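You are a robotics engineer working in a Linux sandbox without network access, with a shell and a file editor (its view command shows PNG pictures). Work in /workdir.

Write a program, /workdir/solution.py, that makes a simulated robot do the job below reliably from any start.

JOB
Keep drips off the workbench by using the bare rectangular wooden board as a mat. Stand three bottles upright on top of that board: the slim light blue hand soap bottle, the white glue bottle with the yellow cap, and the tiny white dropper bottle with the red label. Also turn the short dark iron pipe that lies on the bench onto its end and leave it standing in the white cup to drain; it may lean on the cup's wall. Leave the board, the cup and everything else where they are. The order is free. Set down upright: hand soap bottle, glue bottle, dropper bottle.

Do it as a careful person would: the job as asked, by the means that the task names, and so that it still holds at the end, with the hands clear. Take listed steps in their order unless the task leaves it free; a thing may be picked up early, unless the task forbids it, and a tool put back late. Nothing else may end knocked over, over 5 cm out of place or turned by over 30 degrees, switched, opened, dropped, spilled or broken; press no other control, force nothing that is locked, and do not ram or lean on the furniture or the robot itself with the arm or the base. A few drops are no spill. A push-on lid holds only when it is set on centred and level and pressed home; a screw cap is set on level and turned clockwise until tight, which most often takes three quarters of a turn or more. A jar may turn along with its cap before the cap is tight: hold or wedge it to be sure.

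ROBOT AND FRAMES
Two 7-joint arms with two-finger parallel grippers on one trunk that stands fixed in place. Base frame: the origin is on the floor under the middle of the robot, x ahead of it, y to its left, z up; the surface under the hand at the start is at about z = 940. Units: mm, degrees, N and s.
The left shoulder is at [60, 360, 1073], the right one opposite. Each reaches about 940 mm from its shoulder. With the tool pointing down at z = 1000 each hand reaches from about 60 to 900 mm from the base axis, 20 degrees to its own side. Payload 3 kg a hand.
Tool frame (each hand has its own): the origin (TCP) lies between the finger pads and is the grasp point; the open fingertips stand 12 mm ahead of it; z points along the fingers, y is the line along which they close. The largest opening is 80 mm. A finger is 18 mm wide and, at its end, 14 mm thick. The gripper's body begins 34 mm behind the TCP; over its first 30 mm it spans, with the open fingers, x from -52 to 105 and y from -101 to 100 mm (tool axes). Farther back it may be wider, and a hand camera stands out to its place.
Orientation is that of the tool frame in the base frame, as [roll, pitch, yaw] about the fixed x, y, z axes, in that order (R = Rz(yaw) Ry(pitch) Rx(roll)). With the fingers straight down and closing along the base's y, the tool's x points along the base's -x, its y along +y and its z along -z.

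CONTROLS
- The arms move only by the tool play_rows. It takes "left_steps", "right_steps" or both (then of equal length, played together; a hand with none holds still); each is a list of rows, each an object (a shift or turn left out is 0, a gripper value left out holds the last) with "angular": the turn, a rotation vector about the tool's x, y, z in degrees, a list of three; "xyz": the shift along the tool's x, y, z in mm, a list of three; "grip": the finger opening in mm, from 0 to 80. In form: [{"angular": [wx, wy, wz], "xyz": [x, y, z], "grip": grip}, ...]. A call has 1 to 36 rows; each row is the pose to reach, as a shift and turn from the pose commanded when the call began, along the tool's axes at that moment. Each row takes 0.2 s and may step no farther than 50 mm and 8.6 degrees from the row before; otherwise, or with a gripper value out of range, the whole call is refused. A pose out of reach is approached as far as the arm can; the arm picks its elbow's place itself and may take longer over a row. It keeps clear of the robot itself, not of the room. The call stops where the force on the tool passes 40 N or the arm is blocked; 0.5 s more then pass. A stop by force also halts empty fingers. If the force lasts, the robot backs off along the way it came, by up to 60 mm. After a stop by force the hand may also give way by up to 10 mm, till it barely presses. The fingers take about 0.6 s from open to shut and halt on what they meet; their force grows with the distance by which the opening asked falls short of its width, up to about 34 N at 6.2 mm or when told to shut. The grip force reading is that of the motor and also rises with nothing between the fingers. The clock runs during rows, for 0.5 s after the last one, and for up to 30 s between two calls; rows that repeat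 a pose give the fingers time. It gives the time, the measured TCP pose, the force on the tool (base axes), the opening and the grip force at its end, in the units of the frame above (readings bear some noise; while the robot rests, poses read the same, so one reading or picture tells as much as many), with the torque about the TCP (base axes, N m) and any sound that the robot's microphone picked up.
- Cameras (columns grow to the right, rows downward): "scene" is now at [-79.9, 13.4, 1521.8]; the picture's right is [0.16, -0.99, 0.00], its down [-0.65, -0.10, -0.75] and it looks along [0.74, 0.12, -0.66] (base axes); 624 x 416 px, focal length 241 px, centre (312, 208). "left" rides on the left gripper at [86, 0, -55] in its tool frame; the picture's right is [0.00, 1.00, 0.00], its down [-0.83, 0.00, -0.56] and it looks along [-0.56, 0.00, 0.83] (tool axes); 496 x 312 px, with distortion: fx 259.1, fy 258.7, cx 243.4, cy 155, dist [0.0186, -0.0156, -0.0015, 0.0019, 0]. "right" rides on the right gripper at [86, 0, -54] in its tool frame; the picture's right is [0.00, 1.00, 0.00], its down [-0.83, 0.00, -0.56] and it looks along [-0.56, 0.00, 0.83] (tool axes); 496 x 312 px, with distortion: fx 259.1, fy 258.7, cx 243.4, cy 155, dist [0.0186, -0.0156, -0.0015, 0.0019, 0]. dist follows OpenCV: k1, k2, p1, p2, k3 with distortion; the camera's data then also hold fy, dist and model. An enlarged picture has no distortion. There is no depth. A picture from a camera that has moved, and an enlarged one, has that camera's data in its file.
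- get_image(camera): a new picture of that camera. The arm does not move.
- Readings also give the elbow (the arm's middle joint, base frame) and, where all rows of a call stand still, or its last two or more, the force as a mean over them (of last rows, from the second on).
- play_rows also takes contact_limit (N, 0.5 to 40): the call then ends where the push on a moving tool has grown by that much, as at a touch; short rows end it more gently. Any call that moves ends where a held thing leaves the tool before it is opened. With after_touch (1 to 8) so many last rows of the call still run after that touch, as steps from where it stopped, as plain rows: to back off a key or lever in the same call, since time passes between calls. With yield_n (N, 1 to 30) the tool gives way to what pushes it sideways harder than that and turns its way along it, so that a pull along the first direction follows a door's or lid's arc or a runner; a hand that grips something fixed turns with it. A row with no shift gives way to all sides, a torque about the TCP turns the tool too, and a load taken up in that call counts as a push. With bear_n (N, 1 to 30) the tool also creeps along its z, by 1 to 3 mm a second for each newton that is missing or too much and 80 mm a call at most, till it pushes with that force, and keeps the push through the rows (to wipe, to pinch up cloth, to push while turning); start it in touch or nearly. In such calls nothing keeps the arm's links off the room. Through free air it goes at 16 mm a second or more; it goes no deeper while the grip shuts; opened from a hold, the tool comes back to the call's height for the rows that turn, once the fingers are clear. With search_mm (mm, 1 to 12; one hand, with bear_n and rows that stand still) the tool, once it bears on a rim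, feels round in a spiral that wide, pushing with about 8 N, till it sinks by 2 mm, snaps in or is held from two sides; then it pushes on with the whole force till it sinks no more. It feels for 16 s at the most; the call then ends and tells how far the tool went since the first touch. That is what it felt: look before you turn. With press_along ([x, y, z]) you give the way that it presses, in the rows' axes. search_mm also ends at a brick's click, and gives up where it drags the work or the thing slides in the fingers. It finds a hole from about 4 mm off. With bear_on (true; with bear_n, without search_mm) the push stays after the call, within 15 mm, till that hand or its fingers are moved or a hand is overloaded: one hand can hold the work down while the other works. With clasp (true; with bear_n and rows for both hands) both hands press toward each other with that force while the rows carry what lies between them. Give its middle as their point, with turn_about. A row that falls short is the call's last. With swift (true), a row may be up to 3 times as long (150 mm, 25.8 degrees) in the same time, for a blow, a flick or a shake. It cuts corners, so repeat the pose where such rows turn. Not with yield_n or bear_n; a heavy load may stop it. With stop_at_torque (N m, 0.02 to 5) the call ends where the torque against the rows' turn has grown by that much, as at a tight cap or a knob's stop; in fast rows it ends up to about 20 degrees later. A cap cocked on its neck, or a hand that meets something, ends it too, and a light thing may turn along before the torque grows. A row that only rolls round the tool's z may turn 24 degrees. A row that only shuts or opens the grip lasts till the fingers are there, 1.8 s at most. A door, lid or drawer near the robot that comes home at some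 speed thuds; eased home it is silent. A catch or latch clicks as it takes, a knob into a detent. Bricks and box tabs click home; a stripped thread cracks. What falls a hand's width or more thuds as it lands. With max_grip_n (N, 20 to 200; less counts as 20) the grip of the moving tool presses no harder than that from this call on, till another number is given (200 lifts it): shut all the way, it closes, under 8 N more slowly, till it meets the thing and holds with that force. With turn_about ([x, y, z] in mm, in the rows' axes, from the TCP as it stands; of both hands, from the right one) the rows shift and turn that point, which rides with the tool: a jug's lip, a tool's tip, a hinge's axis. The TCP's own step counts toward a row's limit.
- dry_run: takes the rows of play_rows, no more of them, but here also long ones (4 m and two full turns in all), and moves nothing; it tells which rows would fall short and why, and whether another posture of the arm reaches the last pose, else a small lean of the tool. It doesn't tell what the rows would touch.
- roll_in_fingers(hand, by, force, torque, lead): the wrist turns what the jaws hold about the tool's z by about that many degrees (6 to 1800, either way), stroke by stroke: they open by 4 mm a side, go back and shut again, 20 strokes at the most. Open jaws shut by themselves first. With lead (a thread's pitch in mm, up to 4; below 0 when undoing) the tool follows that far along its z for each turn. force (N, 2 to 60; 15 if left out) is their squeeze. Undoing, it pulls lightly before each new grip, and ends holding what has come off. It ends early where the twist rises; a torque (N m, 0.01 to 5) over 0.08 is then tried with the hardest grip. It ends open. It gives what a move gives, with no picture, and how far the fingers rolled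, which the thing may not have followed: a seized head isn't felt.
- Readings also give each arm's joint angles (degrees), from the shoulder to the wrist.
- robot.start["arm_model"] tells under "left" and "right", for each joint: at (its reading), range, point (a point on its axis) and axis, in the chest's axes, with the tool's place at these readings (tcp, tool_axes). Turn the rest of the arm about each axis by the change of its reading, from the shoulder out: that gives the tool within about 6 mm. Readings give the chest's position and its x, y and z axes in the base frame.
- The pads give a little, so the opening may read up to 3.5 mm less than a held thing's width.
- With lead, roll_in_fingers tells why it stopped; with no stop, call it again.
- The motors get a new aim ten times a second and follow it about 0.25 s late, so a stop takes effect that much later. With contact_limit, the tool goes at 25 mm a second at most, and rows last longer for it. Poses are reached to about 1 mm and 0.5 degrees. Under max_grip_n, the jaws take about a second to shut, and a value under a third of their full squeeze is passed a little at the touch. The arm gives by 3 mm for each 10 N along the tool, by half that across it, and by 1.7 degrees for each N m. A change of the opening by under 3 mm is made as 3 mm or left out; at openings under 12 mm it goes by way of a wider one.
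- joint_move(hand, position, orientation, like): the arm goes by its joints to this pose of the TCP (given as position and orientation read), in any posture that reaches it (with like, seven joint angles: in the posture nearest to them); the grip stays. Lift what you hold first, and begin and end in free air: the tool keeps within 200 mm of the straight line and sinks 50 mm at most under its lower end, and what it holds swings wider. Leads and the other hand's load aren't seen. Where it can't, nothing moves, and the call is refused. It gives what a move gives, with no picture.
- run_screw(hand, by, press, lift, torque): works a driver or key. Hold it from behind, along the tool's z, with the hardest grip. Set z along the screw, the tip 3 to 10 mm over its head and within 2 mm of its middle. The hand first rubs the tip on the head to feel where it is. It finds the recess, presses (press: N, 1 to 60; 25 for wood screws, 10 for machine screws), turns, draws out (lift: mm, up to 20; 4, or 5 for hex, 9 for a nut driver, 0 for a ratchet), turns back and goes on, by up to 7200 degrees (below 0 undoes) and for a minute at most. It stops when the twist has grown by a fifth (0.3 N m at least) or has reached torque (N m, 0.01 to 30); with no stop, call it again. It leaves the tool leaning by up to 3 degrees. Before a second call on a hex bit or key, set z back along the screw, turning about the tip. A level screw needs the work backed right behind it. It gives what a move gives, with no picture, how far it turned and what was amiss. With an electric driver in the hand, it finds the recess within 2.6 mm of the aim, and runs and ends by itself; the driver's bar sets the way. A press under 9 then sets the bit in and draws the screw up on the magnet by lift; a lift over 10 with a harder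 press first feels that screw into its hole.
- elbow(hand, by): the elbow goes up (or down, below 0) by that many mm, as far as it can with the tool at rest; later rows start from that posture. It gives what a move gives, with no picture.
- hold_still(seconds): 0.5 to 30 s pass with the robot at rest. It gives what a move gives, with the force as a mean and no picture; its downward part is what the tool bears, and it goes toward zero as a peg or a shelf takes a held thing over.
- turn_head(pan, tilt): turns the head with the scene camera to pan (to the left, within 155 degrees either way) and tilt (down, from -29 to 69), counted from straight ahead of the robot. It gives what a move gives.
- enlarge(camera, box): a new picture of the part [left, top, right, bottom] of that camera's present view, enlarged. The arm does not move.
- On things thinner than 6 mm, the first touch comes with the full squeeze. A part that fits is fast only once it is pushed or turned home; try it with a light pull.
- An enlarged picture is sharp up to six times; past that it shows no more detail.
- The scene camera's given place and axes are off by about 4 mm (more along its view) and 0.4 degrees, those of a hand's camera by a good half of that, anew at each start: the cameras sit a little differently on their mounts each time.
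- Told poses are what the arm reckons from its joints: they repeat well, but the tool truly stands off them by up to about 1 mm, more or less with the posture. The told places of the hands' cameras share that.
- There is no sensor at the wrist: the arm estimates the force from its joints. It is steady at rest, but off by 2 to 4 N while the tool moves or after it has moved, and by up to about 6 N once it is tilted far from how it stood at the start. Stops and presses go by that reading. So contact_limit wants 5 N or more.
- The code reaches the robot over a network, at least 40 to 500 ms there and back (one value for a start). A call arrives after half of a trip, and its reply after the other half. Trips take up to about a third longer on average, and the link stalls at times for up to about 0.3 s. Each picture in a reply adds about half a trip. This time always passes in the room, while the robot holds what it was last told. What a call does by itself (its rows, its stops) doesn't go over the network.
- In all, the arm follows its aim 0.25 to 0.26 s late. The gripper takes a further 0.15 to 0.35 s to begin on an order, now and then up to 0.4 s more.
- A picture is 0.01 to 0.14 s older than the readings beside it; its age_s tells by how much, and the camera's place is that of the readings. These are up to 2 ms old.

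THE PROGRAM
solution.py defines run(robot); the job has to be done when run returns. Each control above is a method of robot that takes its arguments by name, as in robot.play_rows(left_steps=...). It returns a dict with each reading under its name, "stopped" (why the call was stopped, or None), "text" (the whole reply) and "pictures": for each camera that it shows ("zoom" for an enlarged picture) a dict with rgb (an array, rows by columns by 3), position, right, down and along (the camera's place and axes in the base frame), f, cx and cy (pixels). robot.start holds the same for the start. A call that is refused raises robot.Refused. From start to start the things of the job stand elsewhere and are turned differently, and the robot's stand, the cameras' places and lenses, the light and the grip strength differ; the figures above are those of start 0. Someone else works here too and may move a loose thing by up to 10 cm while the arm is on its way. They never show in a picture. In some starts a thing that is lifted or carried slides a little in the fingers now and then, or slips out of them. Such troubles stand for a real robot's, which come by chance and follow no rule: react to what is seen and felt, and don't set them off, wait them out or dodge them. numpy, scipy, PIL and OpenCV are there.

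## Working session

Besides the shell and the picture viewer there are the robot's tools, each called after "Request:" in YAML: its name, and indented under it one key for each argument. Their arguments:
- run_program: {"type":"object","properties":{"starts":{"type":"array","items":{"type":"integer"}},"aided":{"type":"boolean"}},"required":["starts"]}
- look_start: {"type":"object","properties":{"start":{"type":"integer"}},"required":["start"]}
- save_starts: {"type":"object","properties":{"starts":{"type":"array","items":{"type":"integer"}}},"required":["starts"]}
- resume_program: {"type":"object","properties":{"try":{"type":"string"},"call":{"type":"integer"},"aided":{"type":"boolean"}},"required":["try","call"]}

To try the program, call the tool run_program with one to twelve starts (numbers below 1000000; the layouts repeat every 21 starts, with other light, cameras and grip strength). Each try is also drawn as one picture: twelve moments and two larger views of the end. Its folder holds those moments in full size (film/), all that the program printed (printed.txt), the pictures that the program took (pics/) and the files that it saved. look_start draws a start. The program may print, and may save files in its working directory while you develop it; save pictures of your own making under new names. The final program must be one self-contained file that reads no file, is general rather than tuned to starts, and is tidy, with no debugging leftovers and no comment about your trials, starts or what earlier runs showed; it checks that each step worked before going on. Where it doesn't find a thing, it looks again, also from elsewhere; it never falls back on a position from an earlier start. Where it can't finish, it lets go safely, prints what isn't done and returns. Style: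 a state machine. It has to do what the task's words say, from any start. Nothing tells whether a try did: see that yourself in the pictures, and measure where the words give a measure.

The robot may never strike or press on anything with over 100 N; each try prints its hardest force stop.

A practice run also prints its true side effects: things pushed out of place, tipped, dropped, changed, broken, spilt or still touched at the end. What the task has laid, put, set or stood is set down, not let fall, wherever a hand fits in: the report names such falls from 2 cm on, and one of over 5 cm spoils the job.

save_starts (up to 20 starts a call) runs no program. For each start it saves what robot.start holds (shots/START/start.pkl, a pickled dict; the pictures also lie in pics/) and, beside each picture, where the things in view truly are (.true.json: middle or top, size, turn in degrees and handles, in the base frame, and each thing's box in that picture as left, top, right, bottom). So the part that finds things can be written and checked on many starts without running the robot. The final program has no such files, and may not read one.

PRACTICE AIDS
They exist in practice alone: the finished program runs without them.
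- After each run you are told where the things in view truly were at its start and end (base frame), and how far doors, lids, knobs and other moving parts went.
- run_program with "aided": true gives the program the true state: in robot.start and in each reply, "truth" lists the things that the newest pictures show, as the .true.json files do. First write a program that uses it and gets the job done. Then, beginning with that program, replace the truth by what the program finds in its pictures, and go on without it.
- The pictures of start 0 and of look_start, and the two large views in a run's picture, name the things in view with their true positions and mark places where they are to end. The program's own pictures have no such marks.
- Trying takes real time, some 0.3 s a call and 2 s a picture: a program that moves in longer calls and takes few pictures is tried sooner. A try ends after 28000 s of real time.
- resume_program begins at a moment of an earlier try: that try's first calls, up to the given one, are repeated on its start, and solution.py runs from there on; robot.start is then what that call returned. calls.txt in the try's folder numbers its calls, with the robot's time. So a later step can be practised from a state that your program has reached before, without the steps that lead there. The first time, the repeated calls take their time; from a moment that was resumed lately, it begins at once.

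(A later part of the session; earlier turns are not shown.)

```bash
cd /workdir; cat src/d_plan.py src/e_rig.py
```

```text
# ------------------------------------------------------------------ planning

FAR = 100.0
MIN_CLEARANCE = 4.0
APPROACH = 70.0
TRAVEL_Z = 1310.0
SLIDE_ALLOWANCE = 24.0
GRASP_DEPTH = 25.0


def distance_field(heights):
    """For each level and cell, the distance to the nearest column."""
    reach = int(FAR / CELL)
    squares = np.full((LEVELS + 2 * reach,) + heights.shape, FAR ** 2, np.float32)
    rises = (CELL * np.arange(reach, dtype=np.float32))[:, None, None]
    for level in range(LEVELS + reach):
        empty = (heights < BENCH_Z + CELL * max(level, 3)).astype(np.uint8)
        flat = np.minimum(cv2.distanceTransform(empty, cv2.DIST_L2, 5), reach) * np.float32(CELL)
        np.minimum(squares[level:level + reach], flat ** 2 + rises ** 2, out=squares[level:level + reach])
    return np.sqrt(squares[:-reach])


class World:
    """What is known of the bench: the job's things, and all else as a height map."""

    def __init__(self, clutter, front, board, things):
        self.clutter, self.front, self.board, self.things = clutter, front, board, things
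        self.distances = distance_field(clutter.heights)

    def keeping(self, shapes):
        """The same world with only these of the job's things in it."""
        world = copy.copy(self)
        world.things = {shape: thing for shape, thing in self.things.items() if shape in shapes}
        return world

    def merged(self, without):
        """The same world with the job's things, but for these, raised into the height map: quicker to search."""
        xy, heights = self.clutter.places(), self.clutter.heights
        for thing in (thing for shape, thing in self.things.items() if shape not in without):
            for height in np.linspace(0, thing.shape.length, 20):
                centre, radius = thing.at(height), thing.shape.radius_at(height)
                top = centre[2] + radius * np.hypot(*thing.axis[:2]) + 2
                heights = np.where(np.linalg.norm(xy - centre[:2], axis=-1) < radius + 2, np.maximum(heights, top), heights)
        world = self.keeping(())
        world.distances = distance_field(heights)
        return world

    def clearance(self, points, without=()):
        """Distance from each point to the nearest thing that it must not touch."""
        level = np.clip(np.rint((points[..., 2] - BENCH_Z) / CELL).astype(int), 0, len(self.distances) - 1)
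        gap = self.distances[(level,) + self.clutter.cells(points)]
        # High above the back of the bench nothing has been surveyed.
        gap = np.minimum(gap, np.maximum(self.front + 510 - points[..., 0], BENCH_Z + 230 - points[..., 2]))
        if "bench" not in without:
            gap = np.minimum(gap, 5 * (points[..., 2] - BENCH_Z))
        if "board" not in without:
            gap = np.minimum(gap, 2 * self.board.distance(points))
        for shape, thing in self.things.items():
            if shape not in without:
                gap = np.minimum(gap, thing.distance(points))
        return gap


def risk(clearance):
    """The cost of passing this close to something."""
    return np.where(clearance < MIN_CLEARANCE, np.inf, 20 * np.exp(-np.maximum(clearance, 0) / 9))


@dataclass
class Grasp:
    hand: str
    pose: np.ndarray
    held: Thing
    opening: float
    cost: float

    @property
    def slant(self):
        """The tool's tilt at which the held thing stands upright."""
        return np.degrees(np.arctan2(-self.held.axis[0], -self.held.axis[2]))

    def poses_for(self, spots, yaws, lying=False):
        """Tool poses that stand the held thing on the spots, or lay it there as it lay."""
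        poses = np.column_stack([spots, yaws, np.full(len(spots), self.pose[4] if lying else self.slant)])
        if lying:
            return shifted(poses, self.held.shape.radius * UP - tool_axes(poses) @ self.held.middle)
        return shifted(poses, -tool_axes(poses) @ self.held.foot)


@dataclass
class SetDown:
    pose: np.ndarray
    rise: float
    opening: float
    cost: float

    @property
    def above(self):
        return shifted(self.pose, self.rise * UP)


@dataclass
class Move:
    """A grasp and a set-down: on the "board", in the "cup", on its "end" on the bench, or lying in the "open"."""
    grasp: Grasp
    goal: str
    down: SetDown
    cost: float


class Planner:
    """Chooses grasps, set-down poses and paths that keep clear of the world."""

    def __init__(self, world, arms, reserved=()):
        self.world, self.arms, self.reserved = world, arms, reserved
        self.free_spots = functools.cache(self.free_spots)

    @staticmethod
    def yaws(hand, step=15.0):
        return SIDE[hand] * np.arange(-255.0, 106.0, step)

    def link_gap(self, hand, joints, without):
        centres, radii = self.arms[hand].links(joints)
        over_bench = np.where(centres[..., 0] > self.world.front - radii, centres[..., 2] - BENCH_Z, FAR)
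        return (np.minimum(self.world.clearance(centres, without + ("bench", "board")), over_bench) - radii).min(1)

    def arm_cost(self, hand, poses, without):
        arm = self.arms[hand]
        cost = np.full(len(poses), np.inf)
        flange = poses[:, :3] - 207 * tool_axes(poses)[..., 2]
        near = np.linalg.norm(flange - arm.shoulder, axis=1) < 810
        if near.any():
            joints, miss = arm.solve(poses[near])
            cost[near] = arm.strain(joints, miss) + risk(self.link_gap(hand, joints, without))
        return cost + np.maximum(-arm.side * poses[:, 1] - 100, 0) / 25

    def visit_cost(self, hand, poses, opening, rise, without):
        """The cost of coming to each pose along the fingers, and of rising from it."""
        points = hand_points(opening)
        stations = [poses, shifted(poses, rise * UP), backed(poses, APPROACH),
                    shifted(poses, rise / 2 * UP), backed(poses, APPROACH / 2)]
        arm, gap = self.arm_cost(hand, poses, without), np.full(len(poses), FAR)
        for station in stations:
            alive = np.isfinite(arm) & (gap >= MIN_CLEARANCE)
            gap[alive] = np.minimum(gap[alive], self.world.clearance(to_base(station[alive], points), without).min(1))
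        for station in stations[1:3]:
            alive = np.isfinite(arm) & (gap >= MIN_CLEARANCE)
            arm[alive] = np.maximum(arm[alive], self.arm_cost(hand, station[alive], without))
        return arm + risk(gap) + np.abs(poses[:, 3]) / 250

    def upright_grasps(self, hand, thing, fine):
        """Poses that take an upright thing near its top, and how poor a hold each is."""
        if thing.shape is PIPE:
            depths, tilts = [GRASP_DEPTH], np.arange(-20, 21, 10)
        elif fine:
            depths, tilts = GRASP_DEPTH - np.array([0, 7, 14]), np.arange(-80, 81, 5)
        else:
            depths, tilts = [GRASP_DEPTH], np.arange(-60, 61, 10)
        depth, short, yaw, tilt = grid(depths, (0, 3.5, 7) if fine else (0,), self.yaws(hand, 7.5 if fine else 15), tilts).T
        poses = np.column_stack([thing.at(thing.shape.length - depth), yaw, tilt])
        poses = shifted(poses, -(short * np.sign(tilt))[:, None] * heading(yaw))
        return poses, (tilt / 35) ** 2 + (GRASP_DEPTH - depth) / 5 + short

    def lying_grasps(self, hand, thing, keep_lying):
        """Poses that take a lying thing across, and how poor a hold each is."""
        shape = thing.shape
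        if keep_lying:
            heights = shape.length * np.array([0.3, 0.5, 0.7])
        else:
            heights = (70, 85) if shape is PIPE else shape.heights[1] - np.array([12, 24])
        turns = azimuth(thing.axis) + 180.0 * np.arange(-2, 3)
        height, yaw, tilt = grid(heights, turns[np.abs(SIDE[hand] * turns + 75) <= 195], np.arange(-45, 46, 5)).T
        poses = np.column_stack([thing.at(height), yaw, tilt])
        fingertip = 12 * np.cos(np.radians(tilt)) + 9 * np.abs(np.sin(np.radians(tilt)))
        poses[:, 2] += np.maximum(1, fingertip + 2.5 - shape.radius)
        cost = np.abs(height - shape.length / 2) / 40
        if keep_lying:
            return poses, cost + (tilt / 45) ** 2
        slant = np.abs(tilt + np.where(heading(yaw) @ thing.axis > 0, 90, -90))
        cost += (slant / 50) ** 4 / (1 if shape is PIPE else 4)
        return poses[slant < 91], cost[slant < 91]

    def grasps(self, hand, thing, fine, keep_lying):
        """All clear grasps of the thing, the best first."""
        shape, found = thing.shape, []
        if thing.upright:
            variants = [(thing, 0)]
        elif keep_lying:
            variants = [(thing.turned(skew), abs(skew)) for skew in ((-24, -12, 0, 12, 24) if fine else (0,))]
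        else:
            variants = [(thing, 0)] + [(thing.reversed(), 0)] * (shape is PIPE)
        for variant, skew in variants:
            poses, cost = self.upright_grasps(hand, thing, fine) if thing.upright else self.lying_grasps(hand, variant, keep_lying)
            width = 2 * (min(shape.radius, 12.6) if thing.upright else shape.radius)
            opening = width + (13 if fine else 24) + skew / 2
            cost = cost + skew / 6 + self.visit_cost(hand, poses, opening, 90, (shape,))
            poses, cost = poses[np.isfinite(cost)], cost[np.isfinite(cost)]
            cost += risk(1.5 * variant.distance(to_base(poses, HAND_POINTS)).min(1)) / 4
            found += [Grasp(hand, pose, variant.in_tool(pose), opening, c) for pose, c in zip(poses, cost) if np.isfinite(c)]
        return sorted(found, key=lambda grasp: grasp.cost)

    def rated(self, grasp, spots, cost, rise, lying=False, opening=None):
        """The clear ways to set the held thing down at the spots, the best first."""
        shape, yaws = grasp.held.shape, self.yaws(grasp.hand)
        opening = opening or grasp.opening
        poses = grasp.poses_for(np.repeat(spots, len(yaws), 0), np.tile(yaws, len(spots)), lying)
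        cost = np.repeat(cost, len(yaws)) + self.visit_cost(grasp.hand, poses, opening, rise, (shape,))
        cost += risk(self.world.clearance(to_base(poses, grasp.held.points()), (shape, "bench", "board")).min(1))
        cost += np.abs(poses[:, 3] - grasp.pose[3]) / 200
        return [SetDown(poses[i], rise, opening, cost[i]) for i in np.argsort(cost) if np.isfinite(cost[i])]

    def on_board(self, grasp):
        shape = grasp.held.shape
        spots = self.world.board.on_top(grid((-60, 0, 60), (-31, 31)))
        # Corners leave the most room, and a short bottle is easier to reach in front of tall ones.
        cost = np.array([0, 0, 1, 1, 0, 0]) + (1 if shape is DROPPER else -1) * (spots[:, 0] - spots[:, 0].mean()) / 80
        cost += 1 - SIDE[grasp.hand] * (spots[:, 1] - spots[:, 1].mean()) / 100
        for thing in self.world.things.values():
            if thing.shape is not shape:
                cost += risk(thing.distance(spots + 10 * UP) - 20)
        for centres, radii in self.reserved:
            gap = np.array([(Thing(shape, spot).distance(centres) - radii).min() for spot in spots])
            cost += risk(np.maximum(gap, MIN_CLEARANCE))
        return self.rated(grasp, spots, cost, 40)

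    def in_cup(self, grasp):
        floor = self.world.things[CUP].at(CUP_FLOOR)
        return self.rated(grasp, floor[None], np.zeros(1), CUP.length + 35, opening=2 * PIPE.radius + 7)

    def free_spots(self, taker, shape):
        """Open places on the bench, and the cost for the taker of reaching down to each."""
        xy = grid(self.world.front + np.arange(70, 330, 40), np.arange(-480, 481, 40))
        spots = np.column_stack([xy, np.full(len(xy), BENCH_Z)])
        room = np.minimum(self.world.clearance(spots + 10 * UP, (shape, "bench", "board")), -self.world.board.inset(spots))
        spots, room = spots[room > 45], room[room > 45]
        options = grid(np.arange(len(spots)), SIDE[taker] * np.array([30, -15, -60]), (0, 10))
        poses = np.column_stack([spots[options[:, 0].astype(int)] + (shape.length - GRASP_DEPTH) * UP, options[:, 1:]])
        cost = self.visit_cost(taker, poses, 50, 90, (shape,)) + poses[:, 4] / 10
        return spots, cost.reshape(len(spots), 6).min(1) + risk(room / 3)

    def on_bench(self, grasp, taker, lying):
        """Set-downs at an open place where the taker can get the thing."""
        spots, cost = self.free_spots(taker, grasp.held.shape)
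        cost = cost + np.linalg.norm(spots - grasp.pose[:3], axis=1) / 100
        if lying:
            cost += risk(self.world.clearance(spots + 50 * UP, (grasp.held.shape, "bench", "board")) / 6)
        best = [i for i in np.argsort(cost)[:14] if np.isfinite(cost[i])]
        return self.rated(grasp, spots[best], cost[best], 40, lying) if best else []

    def set_downs(self, grasp, goal):
        if goal == "board":
            return self.on_board(grasp)
        if goal == "cup":
            return self.in_cup(grasp)
        if goal == "open":
            return self.on_bench(grasp, grasp.hand, True)
        home = self.world.things[CUP] if grasp.held.shape is PIPE else self.world.board
        return self.on_bench(grasp, self.hands_for(home)[0], False)

    @staticmethod
    def hands_for(thing):
        return sorted(HANDS, key=lambda hand: -SIDE[hand] * thing.middle[1])

    def moves_to(self, hand, thing, goal):
        found = []
        for fine in (False, True):
            downs = {}
            for grasp in self.grasps(hand, thing, fine, goal == "open"):
                kind = (round(grasp.slant), round(float(grasp.held.foot @ grasp.held.axis) / 10))
                if kind not in downs and len(downs) < 16 and all(grasp.cost < move.cost + 2 for move in found):
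                    downs[kind] = self.set_downs(grasp, goal)[:1]
                found += [Move(grasp, goal, down, grasp.cost + down.cost) for down in downs.get(kind, [])]
            if any(move.grasp.cost < 10 for move in found):
                break
        return found

    def moves(self, shape, detour=False):
        """The ways to bring the thing a step nearer to where it belongs, or else to an open place; the best first."""
        thing, found = self.world.things[shape], []
        if detour:
            goal = "end" if thing.upright else "open"
        else:
            goal = "board" if shape is not PIPE else "cup" if thing.upright else "end"
        for hand in self.hands_for(self.world.things[CUP] if goal == "cup" else thing):
            found += self.moves_to(hand, thing, goal)
            if any(move.cost < 22 for move in found):
                break
        return sorted(found, key=lambda move: move.cost)

    def room_taken(self, grasp):
        """Balls (centres, radii) that the arm and hand fill at the grasp."""
        arm = self.arms[grasp.hand]
        centres, radii = arm.links(arm.solve(grasp.pose[None])[0])
        hand = to_base(np.array([grasp.pose, backed(grasp.pose, APPROACH)]), HAND_POINTS).reshape(-1, 3)
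        return np.concatenate([centres[0], hand]), np.r_[radii, np.zeros(len(hand))]

    def passing_cost(self, hand, poses, opening, load, ends):
        """The cost of passing through each pose; where a path ends, it may be tight.

        A load is kept low and over the bench, in case it slips; an empty hand is kept above the loose things.
        """
        points, without = hand_points(opening)[::2], ()
        cost = np.maximum(BENCH_Z + 250 - poses[:, 2], 0) / 100
        if load is not None:
            points, without = np.concatenate([points, load.points(SLIDE_ALLOWANCE)]), (load.shape,)
            middles = to_base(poses, load.middle[None])[:, 0]
            cost = (middles[:, 2] - BENCH_Z) / 30 + np.maximum(self.world.front + 70 - middles[:, 0], 0) / 20
        world = self.world.merged(without)
        gap = np.concatenate([world.clearance(to_base(part, points)).min(1) for part in np.array_split(poses, 20)])
        cost += risk(np.where(ends, np.maximum(gap, MIN_CLEARANCE), gap))
        clear = np.isfinite(cost)
        cost[clear] += self.arm_cost(hand, poses[clear], without) / 2
        return cost

    def route(self, hand, start, goal, opening, load=None):
        """The poses from above start to above goal on the cheapest way through a lattice of detours, or None."""
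        line = sampled([start, (start + goal) / 2, goal], 20, 8)
        aside = heading(azimuth(goal - start) + 90)
        sideways, levels = np.arange(-200, 201, 20.0), np.arange(min(start[2], goal[2]), TRAVEL_Z + 30, 20)
        middle = len(sideways) // 2
        station, offset, level = grid(np.arange(len(line)), sideways, levels).T
        poses = shifted(line[station.astype(int)], offset[:, None] * aside)
        poses[:, 2] = level
        steps_to_end = np.minimum(station, len(line) - 1 - station)
        for end, pose in ((0, start), (len(line) - 1, goal)):
            poses[station == end, 2] = np.maximum(level[station == end], pose[2])
        usable = np.abs(offset) <= 20 * steps_to_end
        costs = np.full(len(poses), np.inf)
        costs[usable] = self.passing_cost(hand, poses[usable], opening, load, steps_to_end[usable] == 0)
        costs, poses = costs.reshape(len(line), len(sideways), -1), poses.reshape(len(line), len(sideways), -1, 5)
        for end, pose in ((0, start), (-1, goal)):
            costs[end, middle] += np.where(levels > pose[2] - 20, np.abs(levels - pose[2]) / 100, np.inf)
        steps = grid((-1, 0, 1), (-1, 0, 1)).astype(int)
        total, choices = costs[0], []
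        for cost in costs[1:]:
            padded = np.pad(total, 1, constant_values=np.inf)
            options = np.array([np.roll(padded, -step, (0, 1))[1:-1, 1:-1] + 0.5 * np.linalg.norm(step) for step in steps])
            total = options.min(0) + cost
            choices.append(options.argmin(0))
        if np.isinf(total[middle]).all():
            return None
        nodes = [np.array([middle, total[middle].argmin()])]
        for choice in choices[::-1]:
            nodes.insert(0, nodes[0] + steps[choice[tuple(nodes[0])]])
        return [layer[tuple(node)] for layer, node in zip(poses, nodes)]

    def carrying_route(self, grasp, start, down):
        return self.route(grasp.hand, start, down.above, 2 * grasp.held.shape.radius, grasp.held)


def next_moves(world, arms, shapes):
    """Lists of moves, one a thing: first for the things that the others hinder least, at last the detours."""
    ideal = {shape: Planner(world.keeping((shape, CUP)), arms).moves(shape)[:1] for shape in shapes}
    rooms = {shape: Planner(world, arms).room_taken(best[0].grasp) for shape, best in ideal.items() if best}
    hindered = []
    for shape in rooms:
        moves = Planner(world, arms, [room for other, room in rooms.items() if other is not shape]).moves(shape)
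        hindrance = moves[0].cost - ideal[shape][0].cost if moves else np.inf
        if hindrance < 4:
            yield moves
        else:
            hindered.append((hindrance, moves))
    yield from (moves for _, moves in sorted(hindered, key=lambda entry: entry[0]))
    yield from (Planner(world, arms).moves(shape, detour=True) for shape in shapes)

# -------------------------------------------------------------------- the rig

class Setback(Exception):
    """A step did not work."""


class Rig:
    """The robot's arms and cameras, in terms of poses and views."""

    def __init__(self, robot):
        self.robot = robot
        self.arms = {hand: ArmModel(hand, robot.start) for hand in HANDS}
        self.poses = {hand: np.zeros(5) for hand in HANDS}
        self.mounts = {hand: np.zeros(6) for hand in HANDS}
        self.note(robot.start)

    def note(self, reading):
        self.reading = reading
        for hand in HANDS:
            position, axes = self.frame(hand)
            before = self.poses[hand][3]
            yaw = before + (azimuth(axes[:, 1]) - 90 - before + 180) % 360 - 180
            self.poses[hand] = np.r_[position, yaw, np.degrees(np.arctan2(-axes[2, 0], -axes[2, 2]))]

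    def frame(self, hand):
        turn = Rotation.from_euler("xyz", self.reading[f"{hand}_orientation"], degrees=True)
        return np.array(self.reading[f"{hand}_position"], float), turn.as_matrix()

    def width(self, hand):
        return self.reading[f"{hand}_grip_width"]

    def rows(self, hand, poses):
        position, axes = self.frame(hand)
        turns = Rotation.from_matrix(axes.T @ tool_axes(poses)).as_rotvec(degrees=True)
        return [{"xyz": shift.tolist(), "angular": turn.tolist()}
                for shift, turn in zip((poses[:, :3] - position) @ axes, turns)]

    def reaches(self, hand, path):
        """Whether the arm can go through these poses from where it is."""
        return "fall short" not in self.robot.dry_run(**{f"{hand}_steps": self.rows(hand, np.array(path))})["text"]

    def play(self, lines, **options):
        """Plays the poses of each hand, one a row; gives the reason if that is stopped."""
        count = len(next(iter(lines.values())))
        turned = np.cumsum(np.max([np.linalg.norm(np.diff(line[:, 3:], axis=0, prepend=line[:1, 3:]), axis=1)
                                   for line in lines.values()], 0))
        call = np.floor(np.arange(count) / 35 + turned / 120)
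        for number in np.unique(call):
            part = np.flatnonzero(call == number)
            part = np.append(part, part[-1])
            self.note(self.robot.play_rows(**{f"{hand}_steps": self.rows(hand, line[part]) for hand, line in lines.items()}, **options))
            if self.reading["stopped"]:
                return self.reading["stopped"]
            for hand, line in lines.items():
                miss = self.poses[hand] - line[part[-1]]
                if np.linalg.norm(miss[:3]) > 5 or np.linalg.norm(miss[3:]) > 2:
                    raise Setback(f"the {hand} hand fell short")
        return None

    def follow(self, hand, path, step, **options):
        stopped = path and self.play({hand: sampled([self.poses[hand]] + path, step, 6)[1:]}, **options)
        if stopped:
            raise Setback(stopped)

    def move_both(self, goals):
        count = max(len(sampled([self.poses[hand], goals[hand]], 40, 6)) for hand in HANDS)
        stopped = self.play({hand: np.linspace(self.poses[hand], goals[hand], count)[1:] for hand in HANDS})
        if stopped:
            raise Setback(stopped)

    def unwind(self, hand):
        """Brings the arm back to its usual posture if it has drifted far from it."""
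        usual = self.arms[hand].solve(self.poses[hand][None])[0][0]
        if np.abs(usual - self.reading[f"{hand}_joint angles"]).max() > 40:
            pose = {key: self.reading[f"{hand}_{key}"] for key in ("position", "orientation")}
            with contextlib.suppress(self.robot.Refused):
                self.note(self.robot.joint_move(hand=hand, like=usual.tolist(), **pose))

    def touch(self, hand, goal):
        """Creeps toward the goal; tells whether something was met before it."""
        return bool(self.play({hand: sampled([self.poses[hand], goal], 2.5, 1)[1:]}, contact_limit=5))

    def grip(self, hand, opening):
        self.note(self.robot.play_rows(**{f"{hand}_steps": [{"grip": float(min(opening, 80))}, {}]}))

    def look(self, camera):
        """A new view, with the robot's own body masked."""
        view = View(camera, self.robot.get_image(camera=camera)["pictures"][camera])
        view.mount(self.mounts[camera])
        for hand in HANDS:
            for side in (1, -1):
                points = to_base(self.poses[hand], finger_points(self.width(hand), side))
                view.hide(points[:18])
                view.hide(points[12:])
            if hand != camera:
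                view.hide(to_base(self.poses[hand], HAND_POINTS))
        return view
```

```bash
cd /workdir; cat src/f_job.py
```

```text
# ---------------------------------------------------------- the state machine

WORK = (PIPE,) + BOTTLES
MAX_SURVEYS = 40
MAX_FRUITLESS = 4
MAX_SETBACKS = 6
LIFT = 34.0


def is_placed(world, shape):
    thing, cup = world.things.get(shape), world.things.get(CUP)
    if thing is None or not thing.upright:
        return False
    if shape is PIPE:
        return cup is not None and encloses(cup, thing)
    return thing.foot[2] > Board.TOP - 10 and world.board.inset(thing.foot) > shape.radius


def thinned(way):
    return way[:-1:len(way) // 12 + 1] + way[-1:]


class Job:
    """Each state is a method that does one step, checks it and returns the next state.

    calibrate -> survey -> choose -> approach -> align -> take -> lift -> carry -> lower -> release -> withdraw,
    and from there to survey again, until choose finds nothing left to do. A setback leads to recover.
    """

    def __init__(self, robot):
        self.rig = Rig(robot)
        self.near = rough_front(View("scene", robot.start["pictures"]["scene"]))
        self.casts = {}
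        self.world = None
        self.surveys = self.fruitless = self.setbacks = 0
        self.failed_grasps, self.slid = [], []
        self.grasp = self.down = self.goal = self.way_in = self.way_over = self.way_out = None
        self.held_width = None

    def run(self):
        state = self.calibrate
        while state is not None:
            try:
                state = state()
            except (Setback, self.rig.robot.Refused) as setback:
                print(f"{state.__name__}: {setback}")
                self.setbacks += 1
                state = self.recover if self.setbacks < MAX_SETBACKS else self.finish

    # ---- helpers

    @property
    def hand(self):
        return self.grasp.hand

    @property
    def shape(self):
        return self.grasp.held.shape

    @property
    def pose(self):
        return self.rig.poses[self.hand]

    @property
    def holding(self):
        return self.held_width is not None and 8 < self.rig.width(self.hand) < 2 * self.shape.radius + 6

    def check_hold(self):
        if not self.holding:
            raise Setback(f"the {self.shape.name} is not in the fingers")

    def rest_pose(self, hand):
        return np.array([max(self.near + 60, 350), SIDE[hand] * 430, TRAVEL_Z, 0, 5.0])

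    def scan(self, stations):
        """Views from both hands at each station: x, a shift in y, yaw and tilt."""
        views = {hand: [] for hand in HANDS}
        for x, shift, yaw, tilt in stations:
            self.rig.move_both({hand: np.array([x, SIDE[hand] * 255 - 10 + shift, TRAVEL_Z, yaw, tilt]) for hand in HANDS})
            for hand in HANDS:
                views[hand].append(self.rig.look(hand))
        return views

    def close_view(self):
        view = self.rig.look(self.hand)
        sort_colours(view, self.casts[self.hand])
        return view

    def travel(self, way, goal, step):
        for leg in (way[:1], way[1:], [goal]):
            self.rig.follow(self.hand, leg, step)

    def adopt(self, moves):
        """Takes up the best of the moves for which there is a clear way that the arm can follow."""
        planner, shunned = Planner(self.world, self.rig.arms), list(self.failed_grasps)
        for _ in range(min(len(moves), 8)):
            move = min(moves, key=lambda m: m.cost + sum(6 for pose in shunned if np.abs(pose - m.grasp.pose).max() < 16))
            grasp, down = move.grasp, move.down
            shunned.append(grasp.pose)
            ready = backed(grasp.pose, APPROACH)
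            way_in = planner.route(grasp.hand, self.rig.poses[grasp.hand], ready, grasp.opening)
            way_over = way_in and planner.carrying_route(grasp, shifted(grasp.pose, LIFT * UP), down)
            if way_over and self.rig.reaches(grasp.hand, thinned(way_in) + [ready, grasp.pose] + thinned(way_over)
                                             + [down.pose, backed(down.pose, APPROACH)]):
                self.grasp, self.down, self.goal, self.way_in, self.way_over = grasp, down, move.goal, way_in, way_over
                return True
        return False

    def turn_back(self):
        """Makes the place where the thing was taken the goal."""
        self.goal, self.down = "back", SetDown(self.grasp.pose, 40, self.grasp.opening, 0)

    # ---- states

    def calibrate(self):
        """Measures how each hand camera sits on its mount."""
        x = min(self.near + 180, 590)
        views = self.scan([(x - 60, -60, 0, 5), (x - 60, 60, -50, 0), (x + 40, 60, 0, 20), (x - 40, 0, 0, -15),
                           (x, -60, 50, 0), (x + 40, -60, 0, 5)])
        for hand in HANDS:
            self.rig.mounts[hand] = mounting_error(views[hand], self.near + 70)
        return self.survey

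    def survey(self):
        """Maps the bench and finds the things, which also checks what has been set down.

        After a survey that led to nothing, the next one looks from other places.
        """
        self.grasp = None
        aside = (0, 45, -55, 15)[self.fruitless % 4]
        self.surveys += 1
        self.fruitless += 1
        for hand in HANDS:
            self.rig.unwind(hand)
        rows = np.linspace(self.near + 60, min(self.near + 300, 660), 4)
        views = self.scan([(x, aside + shift * (-1) ** row, 0, 5) for row, x in enumerate(rows) for shift in (-110, 0, 110)])
        self.rig.move_both({hand: self.rest_pose(hand) for hand in HANDS})
        for hand in HANDS:
            measure_surfaces(views[hand])
            self.casts[hand] = colour_cast(views[hand])
            for view in views[hand]:
                sort_colours(view, self.casts[hand])
        self.world = read_bench(views["left"] + views["right"], self.near, self.world.things if self.world else {})
        self.setbacks = 0
        return self.choose

    def choose(self):
        """Picks the next move; while a thing is missing, it looks again first."""
        if self.world is not None:
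            left = [shape for shape in WORK if not is_placed(self.world, shape)]
            if not left or self.surveys >= MAX_SURVEYS:
                return self.finish
            found = [shape for shape in left if shape in self.world.things and (shape is not PIPE or CUP in self.world.things)]
            if (found == left or self.fruitless > 1) and any(map(self.adopt, next_moves(self.world, self.rig.arms, found))):
                self.fruitless = 0
                return self.approach
        return self.survey if self.fruitless < MAX_FRUITLESS else self.finish

    def approach(self):
        self.way_out = []
        self.failed_grasps.append(self.grasp.pose.copy())
        self.rig.grip(self.hand, self.grasp.opening)
        self.travel(self.way_in, backed(self.grasp.pose, APPROACH), 40)
        return self.align

    def align(self):
        """Makes sure that the thing is still there, and aims at it."""
        expected = self.world.things[self.shape]
        seen = seen_close(expected, self.close_view(), tool_axes(self.pose)[:, 1])
        if seen is None:
            raise Setback(f"the {self.shape.name} is not where it was")
        self.grasp.pose[:3] += seen.middle - expected.middle
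        self.rig.follow(self.hand, [backed(self.grasp.pose, APPROACH)], 20)
        return self.take

    def take(self):
        self.way_out = [self.pose]
        self.rig.follow(self.hand, [self.grasp.pose], 5, contact_limit=9)
        self.rig.grip(self.hand, 0)
        self.held_width = self.rig.width(self.hand)
        self.check_hold()
        self.failed_grasps.pop()
        return self.lift

    def lift(self):
        """Raises the thing; one that slides in the fingers is put back, to be taken anew."""
        self.way_out = []
        start = self.pose
        for height, step in ((start[2] + LIFT, 10), (self.way_over[0][2], 25)):
            self.rig.follow(self.hand, [shifted(start, (height - start[2]) * UP)], step)
            self.check_hold()
            if abs(self.rig.width(self.hand) - self.held_width) > 0.6 and self.slid.count(self.shape) < 2:
                self.slid.append(self.shape)
                self.turn_back()
                return self.lower
        return self.carry

    def carry(self):
        """Brings the thing over its goal; over the cup, makes sure that it is still there, and aims at it."""
        self.travel(self.way_over, self.down.above, 25)
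        self.check_hold()
        if self.goal == "cup":
            view, expected = self.close_view(), self.world.things[CUP]
            view.hide(self.grasp.held.in_base(self.pose).points(SLIDE_ALLOWANCE))
            seen = cup_seen_close(expected, view)
            if seen is None:
                raise Setback("the cup is not where it was")
            self.down.pose[:3] += seen.foot - expected.foot
            self.rig.follow(self.hand, [self.down.above], 20)
        return self.lower

    def lower(self):
        """Lowers the thing until it rests: two touches at one height tell that it does."""
        height = np.inf
        for _ in range(6):
            if not self.rig.touch(self.hand, shifted(self.down.pose, -8 * UP)):
                raise Setback(f"nothing bears the {self.shape.name}")
            self.check_hold()
            height, before = self.pose[2], height
            if abs(height - before) < 2:
                break
        if height > self.down.pose[2] + GRASP_DEPTH + 14:
            raise Setback(f"something is in the way of the {self.shape.name}")
        return self.release

    def release(self):
        self.way_out = [backed(self.pose, APPROACH)]
        self.world.things[self.shape] = self.grasp.held.in_base(self.down.pose)
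        self.held_width = None
        self.rig.grip(self.hand, self.down.opening)
        if self.rig.width(self.hand) < self.down.opening - 5:
            raise Setback("the fingers did not open")
        return self.withdraw

    def withdraw(self):
        way_out, self.way_out = self.way_out, []
        self.rig.follow(self.hand, way_out, 15)
        rest = self.rest_pose(self.hand)
        way = Planner(self.world, self.rig.arms).route(self.hand, self.pose, rest, self.rig.width(self.hand))
        self.travel(way or [shifted(self.pose, 60 * UP), rest], rest, 40)
        self.rig.grip(self.hand, 80)
        return self.survey

    def recover(self):
        """Puts back what the hand still holds, or failing that sets it down below; then makes way for a new survey."""
        if self.grasp is None:
            return self.survey if self.fruitless < MAX_FRUITLESS else self.finish
        if not self.holding:
            self.held_width = None
            if self.way_out:
                self.rig.grip(self.hand, self.grasp.opening)
            return self.withdraw
        if self.goal == "back":
            self.rig.touch(self.hand, shifted(self.pose, -300 * UP))
            return self.release
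        self.turn_back()
        self.way_over = Planner(self.world, self.rig.arms).carrying_route(self.grasp, self.pose, self.down)
        return self.carry if self.way_over else self.recover

    def finish(self):
        left = [shape.name for shape in WORK if self.world is None or not is_placed(self.world, shape)]
        print("Not done: " + ", ".join(left) + "." if left else "Done.")
        return None


def run(robot):
    Job(robot).run()
```

```bash
cd /workdir; cat dev/spy.py dev/build.sh dev/brief.py dev/data.py dev/world.py dev/ed.py
```

```text
# ======================= DEV ONLY
import pickle, time, traceback
_NAMES={'hand cleaner bottle':SOAP,'wood glue bottle':GLUE,'water test dropper bottle':DROPPER,'iron pipe nipple':PIPE,'mixing cup':CUP}
_T={}; _LOG=open('log.txt','w'); _REC=[]; _J=[None]; _STATE=['']
np.set_printoptions(precision=1,suppress=True,linewidth=220)
def _log(*a): print(*a,file=_LOG,flush=True)
def _see(r):
    for t in r.get('truth') or []:
        if t['name']=='fire starter block': continue
        o=_T.get(t['name']); _T[t['name']]=t
        if o and 'centre' in t and np.linalg.norm(np.subtract(o['centre'],t['centre']))>3:
            j=_J[0]; held=j and j.grasp and _NAMES.get(t['name']) is j.shape and _STATE[0] not in ('approach','align')
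            if not held: _log('   MOVED',t['name'],o['centre'],'->',t['centre'],'yaw',o.get('yaw'),t.get('yaw'),'tilt',t.get('tilt'),'in',_STATE[0])
class _Spy:
    def __init__(s,robot): s.r=robot; s.start=robot.start; s.Refused=robot.Refused; s.n=0; _see(robot.start)
    def __getattr__(s,k):
        def call(**kw):
            r=getattr(s.r,k)(**kw); s.n+=1; _see(r); j=_J[0]
            if k=='joint_move': _log('   SETBACK joint_move',kw['hand'],j.rig.reading[kw['hand']+'_joint angles'],r['stopped'])
            if k=='dry_run' and 'fall short' in r['text']: _log('   dry',r['text'][:300])
            if k=='play_rows':
                extra=[l for l in r['text'].split('\n') if not l.startswith(('left_','right_','chest','head','t:','truth'))]
                if j.grasp:
                    h=j.hand; q=np.array(r[h+'_joint angles']); j.rig.note(r); p=j.rig.poses[h]
                    _log(' ',s.n,r['t'],h[0],len(kw.get(h+'_steps',[])),p,'w',r[h+'_grip_width'],'F',r[h+'_force'],'gap',Planner(j.world,j.rig.arms).link_gap(h,q[None],tuple(WORK)).round(),(r['stopped'] or '')[:70],[e[:150] for e in extra if 'sound' in e.lower() or 'heard' in e.lower()] or '')
                    if WATCH and (_STATE[0] in ('carry','release','lift') or _STATE[0]=='approach' and len(kw.get(h+'_steps',[]))>2):
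                        r2=s.r.get_image(camera=h); s.n+=1; _see(r2)
                        _REC.append((_STATE[0]+'*',h,r2['pictures'][h],dict(r,truth=None),dict(_T),j.shape.name))
                        if j.holding:
                            t=[t for t in _T.values() if _NAMES.get(t['name']) is j.shape][0]
                            _log('     in hand: off',(np.array(t['centre'])-j.grasp.held.in_base(p).middle)@tool_axes(p),'tilt',t['tilt'],'' if any(x['name']==t['name'] for x in r2['truth']) else 'stale')
            if k=='get_image': _REC.append((_STATE[0],kw['camera'],r['pictures'][kw['camera']],dict(j.rig.reading,truth=None,pictures=None),dict(_T),j.surveys,j.grasp and (j.shape.name,j.goal,j.grasp.held.foot.copy(),j.grasp.held.axis.copy())))
            return r
        return call
def _wrap(name):
    f=getattr(Job,name)
    def g(self):
        _STATE[0]=name; t=time.time(); _log(name,self.rig.robot.n)
        try: out=f(self)
        except Setback as e: _log('   SETBACK',name,str(e)[:90]); raise
        if name=='survey' and self.world:
            W=self.world; b=_T.get('sample board'); o=f'   SEEN front {W.front:.0f} board e{np.linalg.norm(W.board.centre-b["centre"][:2]) if b else -1:.0f}'
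            for n,sh in _NAMES.items():
                t0=_T.get(n); th=W.things.get(sh)
                o+=f' {sh.name[:4]} '+('MISS' if th is None else f'e{np.linalg.norm(th.middle-t0["centre"]):.0f}' if t0 else f'{th.middle}')+('L' if th is not None and not th.upright else '')
            _log(o)
        if name=='lift' and self.goal=='back': _log('   SETBACK slid, put back')
        if name=='choose' and self.grasp: _log('   PLAN',self.shape.name[:4],self.goal,self.hand[0],self.grasp.pose.round(),round(self.grasp.cost),'->',self.down.pose.round(),round(self.down.cost),f'{time.time()-t:.0f}s')
        return out
    g.__name__=name; setattr(Job,name,g)
for _n in 'calibrate survey choose approach align take lift carry inspect lower release withdraw recover finish'.split():
    if hasattr(Job,_n): _wrap(_n)
def run(robot):
    j=Job(_Spy(robot)); _J[0]=j
    try: j.run()
    except Exception: traceback.print_exc(); _log(traceback.format_exc())
    pickle.dump(dict(rec=_REC,start=robot.start,near=j.near,mounts=j.rig.mounts,casts=j.casts),open('rec.pkl','wb'))
#!/bin/bash
# usage: build.sh [spy WATCH]
cd /workdir; cat src/[a-z]_*.py > solution.py
if [ "$1" = spy ]; then printf '\nWATCH=%s\n' $2 >> solution.py; cat dev/spy.py >> solution.py; fi
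python3 -c "import ast;ast.parse(open('solution.py').read())"; wc -l solution.py
import sys,re,glob
for d in sys.argv[1:]:
  for f in sorted(glob.glob(f'runs/{d}*/log.txt')):
    print('==',f.split('/')[1]); last=None; st=''; w=None
    for l in open(f):
        t=l.split()
        if not l.startswith(' '):
            st=t[0] if t else ''
            if st not in 'calibrate survey choose approach align take lift carry inspect lower release withdraw recover finish'.split(): print(l.rstrip()[:200])
            if st=='take': last=None; w=None
        elif t[0] in('MOVED','SETBACK','PLAN','dry','File'): print(re.sub(r'\.0?(?=[ ,\]])','',re.sub(' +',' ',l.rstrip()))[:125])
        elif t[0]=='SEEN':
            if 'MISS' in l or max(map(int,re.findall(r' e(\d+)',l)),default=0)>6: print(l.rstrip()[2:])
        elif t[0]=='in':
            v=[float(x) for x in re.findall(r'-?\d+\.?\d*',l.split('[')[1].split(']')[0])]
            if last is None and max(map(abs,v))>5 or last is not None and max(abs(a-b) for a,b in zip(v,last))>3.5: print('    ',st,'off',[round(x) for x in v],l.split(']')[1].strip(),'w',w0,'>',w)
            last=v
        elif t[0].isdigit():
            w0=w; w=float(re.search(r' w (\S+)',l)[1])
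            if 'sound' in l.lower() or 'heard' in l.lower(): print('    ',st,l[l.rindex("['"):].rstrip()[:100])
import sys; sys.path.insert(0,'dev')
from sv import *
import functools
NM={'hand cleaner bottle':'SOAP','wood glue bottle':'GLUE','water test dropper bottle':'DROPPER','iron pipe nipple':'PIPE','mixing cup':'CUP'}
def thing(S,t):
    sh=getattr(S,NM[t['name']]); c=np.array(t['centre'],float); lo,hi=t['foot_top_z']
    if hi-lo<2*sh.radius+16 and sh is not S.CUP:
        a=S.heading(np.float64(t['yaw'])); return S.Thing(sh,np.r_[c[:2],(978 if c[2]>975 else 940)+sh.radius]-a*sh.length/2,a)
    return S.Thing(sh,np.r_[c[:2],c[2]-sh.length/2])
@functools.lru_cache(2)
def rec(run): return pickle.load(open(f'runs/{run}/rec.pkl','rb'))
def view(S,R,e):
    f=Fake(R['start']); rig=S.Rig(f); rig.mounts=R['mounts']; rig.note(e[3]); f.pic=e[2]; return rig.look(e[1]),rig
def keys(run): return [f'{run}:{n}' for n in sorted({e[5] for e in rec(run)['rec'] if e[0]=='survey'})]
def load_key(S,key):
    if key[0]=='s':
        o,V,rig=survey(S,int(key[1:])); T=o['truth']; near=o['xe']
    else:
        run,n=key.split(':'); R=rec(run); E=[e for e in R['rec'] if e[0]=='survey' and e[5]==int(n)]
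        V=[view(S,R,e)[0] for e in E]; T=E[-1][4]; near=R['near']; c=f'cache/z{run}_{n}.pkl'
        if os.path.exists(c):
            for v,z in zip(V,pickle.load(open(c,'rb'))): v.surface=z.astype('f4')/32
        else:
            for h in S.HANDS: S.measure_surfaces([v for v in V if v.camera==h])
            pickle.dump(np.array([np.rint(v.surface*32) for v in V]).astype('u2'),open(c,'wb'))
    casts={}
    for h in S.HANDS:
        vs=[v for v in V if v.camera==h]; casts[h]=S.colour_cast(vs)
        for v in vs: S.sort_colours(v,casts[h])
    V=sorted(V,key=lambda v:v.camera)
    b=T['sample board']
    return V,T,near,S.Board(np.array(b['centre'][:2],float),b['yaw']),{getattr(S,NM[n]):thing(S,t) for n,t in T.items() if n in NM},casts
if __name__=='__main__':
    S=loadS()
    for run in sys.argv[1:]:
        for k in keys(run): load_key(S,k); print(k,flush=True)
import sys; sys.path.insert(0,'dev')
from data import *
def world(S,key,redo=False):
    c=f'cache/w{key.replace(":","_")}.pkl'
    start=rec(key.split(':')[0])['start'] if key[0]!='s' else pickle.load(open(path(int(key[1:]))+'/survey.pkl','rb'))['start']
    if redo or not os.path.exists(c):
        V,T,near,b,th,casts=load_key(S,key)
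        relief=S.HeightMap(np.array([near,-700.]),np.zeros((170,350),'f4')); relief.fuse(V); fr=relief.front_edge(V)
        C=S.clutter_map(relief,V,fr,b,list(th.values()))
        pickle.dump((C.origin,C.heights,fr,T,near),open(c,'wb'))
    org,H,fr,T,near=pickle.load(open(c,'rb')); b=T['sample board']
    th={getattr(S,NM[n]):thing(S,t) for n,t in T.items() if n in NM}
    return S.World(S.HeightMap(org,H),fr,S.Board(np.array(b['centre'][:2],float),b['yaw']),th),{h:S.ArmModel(h,start) for h in S.HANDS},near,T
if __name__=='__main__':
    S=loadS(); ims=[]
    for k in sys.argv[1:]:
        W,arms,near,T=world(S,k,True); ims.append(show(W.clutter,T,3))
    mont(ims[:4],2 if len(ims)>1 else 1,'dev/m1.png',0.8 if len(ims)>1 else 1.3,labels=sys.argv[1:])
def sub(f,a,b):
    f='src/'+f+'.py' if '/' not in f else f
    s=open(f).read(); assert s.count(a)==1,(f,a,s.count(a)); open(f,'w').write(s.replace(a,b))
def cut(f,a,b,new):
    f='src/'+f+'.py' if '/' not in f else f
    s=open(f).read(); i=s.index(a); j=s.index(b,i) if b else len(s); open(f,'w').write(s[:i]+new+s[j:])
```

```bash
cd /workdir; cat dev/findtest.py dev/findsum.py dev/plantest.py dev/crops.py dev/par.sh; cat /tmp/keys; ls runs/013_start55 runs/013_start55/film | head -80
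```

```text
import sys; sys.path.insert(0,'dev')
from data import *
S=loadS(); np.set_printoptions(precision=1,suppress=True)
for s in sys.argv[1:]:
    V,T,near,b,th,casts=load_key(S,s); ax,ay=T["drain auger box"]["centre"][:2]
    M=S.HeightMap(np.array([near,-700.]),np.zeros((170,350),'f4')); M.fuse(V); fr=M.front_edge(V)
    for sh in (S.SOAP,S.GLUE,S.DROPPER,S.PIPE,S.CUP):
        tr=th[sh]
        F=sorted([f for ly in ((False,True) if sh is not S.CUP else (False,)) for f in S.sightings(sh,ly,V,M,fr,b)],key=lambda f:-f[0])
        good=[f for f in F if np.linalg.norm(f[1].middle-tr.middle)<12]
        bad=[f for f in F if all(t.distance(f[1].middle)>8 for t in th.values()) and (sh is S.CUP or np.linalg.norm((f[1].middle-th[S.CUP].middle)[:2])>50)]
        if not(sh is S.PIPE and S.encloses(th[S.CUP],tr)): print(s,sh.name[:4],'U' if tr.upright else 'L','true',f'{100*good[0][0]:.0f}' if good else 0,f'e{np.linalg.norm(good[0][1].middle-tr.middle):.0f}' if good else '')
        for f in bad: print(s,sh.name[:4],'U' if f[1].upright else 'L','false',f'{100*f[0]:.0f}',f'{f[1].middle[0]-ax+801:.0f},{f[1].middle[1]-ay-36:.0f}',flush=True)
import sys,collections
D=collections.defaultdict(list)
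for l in open(sys.argv[1]):
    t=l.split()
    if len(t)<5 or t[3] not in('true','false'): print(l.rstrip()); continue
    D[t[1],t[2],t[3]].append((int(t[4]),t[0].replace('_start','/'),' '.join(t[5:])))
for k in sorted(D):
    v=sorted(D[k],reverse=k[2]=='false'); print(*k,len(v),'|'.join(f'{a} {b} {c}' for a,b,c in v[:4]))
import sys; sys.path.insert(0,'dev')
from world import *
S=loadS()
if __name__=='__main__':
  for s in sys.argv[1:]:
    W,arms,xe,T=world(S,s,'REDO' in os.environ)
    t=time.time(); out=f'{s[-9:]}:'
    ax,ay=T["drain auger box"]["centre"][:2]
    todo=[x for x in S.WORK if not S.is_placed(W,x)]; n=0
    while todo and n<8:
        n+=1
        M=next(filter(None,S.next_moves(W,arms,todo)),None)
        if M is None: out+=' STUCK '+str([x.name for x in todo]); break
        m=M[0]; g,d=m.grasp,m.down; sh=g.held.shape
        out+=f' {sh.name[:4]}>{m.goal} {g.hand[0]} {g.cost:.0f}+{d.cost:.0f} y{g.pose[3]:.0f} t{g.pose[4]:.0f}>{d.pose[4]:.0f}'
        if m.goal in('end','open'): out+=f' @{d.pose[0]:.0f},{d.pose[1]:.0f} d{np.linalg.norm((d.pose-g.pose)[:2]):.0f}'
        P=S.Planner(W,arms); park=np.array([max(xe+60,350),430*S.SIDE[g.hand],1310,0,5.])
        r1=P.route(g.hand,park,S.backed(g.pose,70),g.opening); r2=P.route(g.hand,S.shifted(g.pose,[0,0,S.LIFT]),S.shifted(d.pose,[0,0,d.rise]),25,g.held)
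        W.things[sh]=g.held.in_base(d.pose)
        r3=P.route(g.hand,S.backed(d.pose,70),park,d.opening)
        if not(r1 and r2 and r3): out+=f' NOROUTE{bool(r1),bool(r2),bool(r3)}'
        else:
            out+=f' h{max(g.held.in_base(p).points()[:,2].min() for p in r2)-940:.0f}'
            q4=arms[g.hand].solve(np.array(r1+r2+r3))[0][:,3].min()
            if q4<45: out+=f' q{q4:.0f}'
        out+='|'
        if m.goal in('board','cup'): todo.remove(sh)
    print(out,f'{time.time()-t:.0f}s',flush=True)
import sys; sys.path.insert(0,'dev')
from data import *
def crops(S,V,th,n=10,px=120):
    out=[]
    for v in V:
        p,d=v.project(th.middle[None]); p=p[0]
        if d[0]<50 or not(5<p[0]<490 and 5<p[1]<307) or not v.open[int(p[1]),int(p[0])]: continue
        half=max(th.shape.length*0.75,55)*259/d[0]; k=px/2/half
        A=np.array([[k,0,px/2-k*p[0]],[0,k,px/2-k*p[1]]])
        im=cv2.warpAffine(v.rgb[...,::-1].copy(),A,(px,px),flags=cv2.INTER_CUBIC)
        for q in v.project(th.at(np.array([0,th.shape.length])))[0]: cv2.circle(im,tuple(np.rint(A@np.r_[q,1]).astype(int)),1,(0,255,0),-1)
        out.append(im)
    idx=np.unique(np.linspace(0,len(out)-1,n).round().astype(int)); out=[out[i] for i in idx]
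    return np.hstack(out+[np.zeros((px,px,3),'u1')]*(n-len(out)))
if __name__=='__main__':
    S=loadS(); rows=[]
    for a in sys.argv[1:]:
        s,name,which=a.split(',')
        V,T,near,b,th,casts=load_key(S,s); sh=getattr(S,name); tr=th[sh]
        if which=='f':
            M=S.HeightMap(np.array([near,-700.]),np.zeros((170,350),'f4')); M.fuse(V)
            F=sorted([f for ly in ((False,True) if sh is not S.CUP else (False,)) for f in S.sightings(sh,ly,V,M,b)],key=lambda f:-f[0])
            tr=[f for f in F if np.linalg.norm(f[1].middle-tr.middle)>=12][0][1]
        r=crops(S,V,tr,12); cv2.putText(r,a,(2,12),0,0.45,(0,255,255),1); rows.append(r)
    cv2.imwrite('dev/m1.png',np.vstack(rows))
#!/bin/bash
# par.sh script args...: splits args over two processes
export OMP_NUM_THREADS=1 OPENBLAS_NUM_THREADS=1; cd /workdir; s=$1; shift; n=$(( ($#+1)/2 ))
python3 $s ${@:1:$n} > /tmp/p1.txt 2>&1 & python3 $s ${@:$((n+1))} > /tmp/p2.txt 2>&1; wait; cat /tmp/p1.txt /tmp/p2.txt
s0 s1 s2 s3 s4 s5 s6 s7 s8 s9 s10 s11 s12 s13 s14 s15 s16 s17 s18 s19 s20 010_start0:2 010_start0:4 010_start0:6 010_start0:8 010_start0:9 010_start4:2 010_start4:4 010_start4:6 010_start4:8 011_start25:4 011_start25:5 011_start33:3 011_start34:1 011_start34:2 011_start34:6 011_start34:8
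runs/013_start55:
calls.txt
film
film.png
log.txt
pics
printed.txt
rec.pkl
solution.py

runs/013_start55/film:
00_0s.png
01_24s.png
02_85s.png
03_116s.png
04_146s.png
05_205s.png
06_288s.png
07_388s.png
08_497s.png
09_619s.png
10_896s.png
11_1061s.png
```

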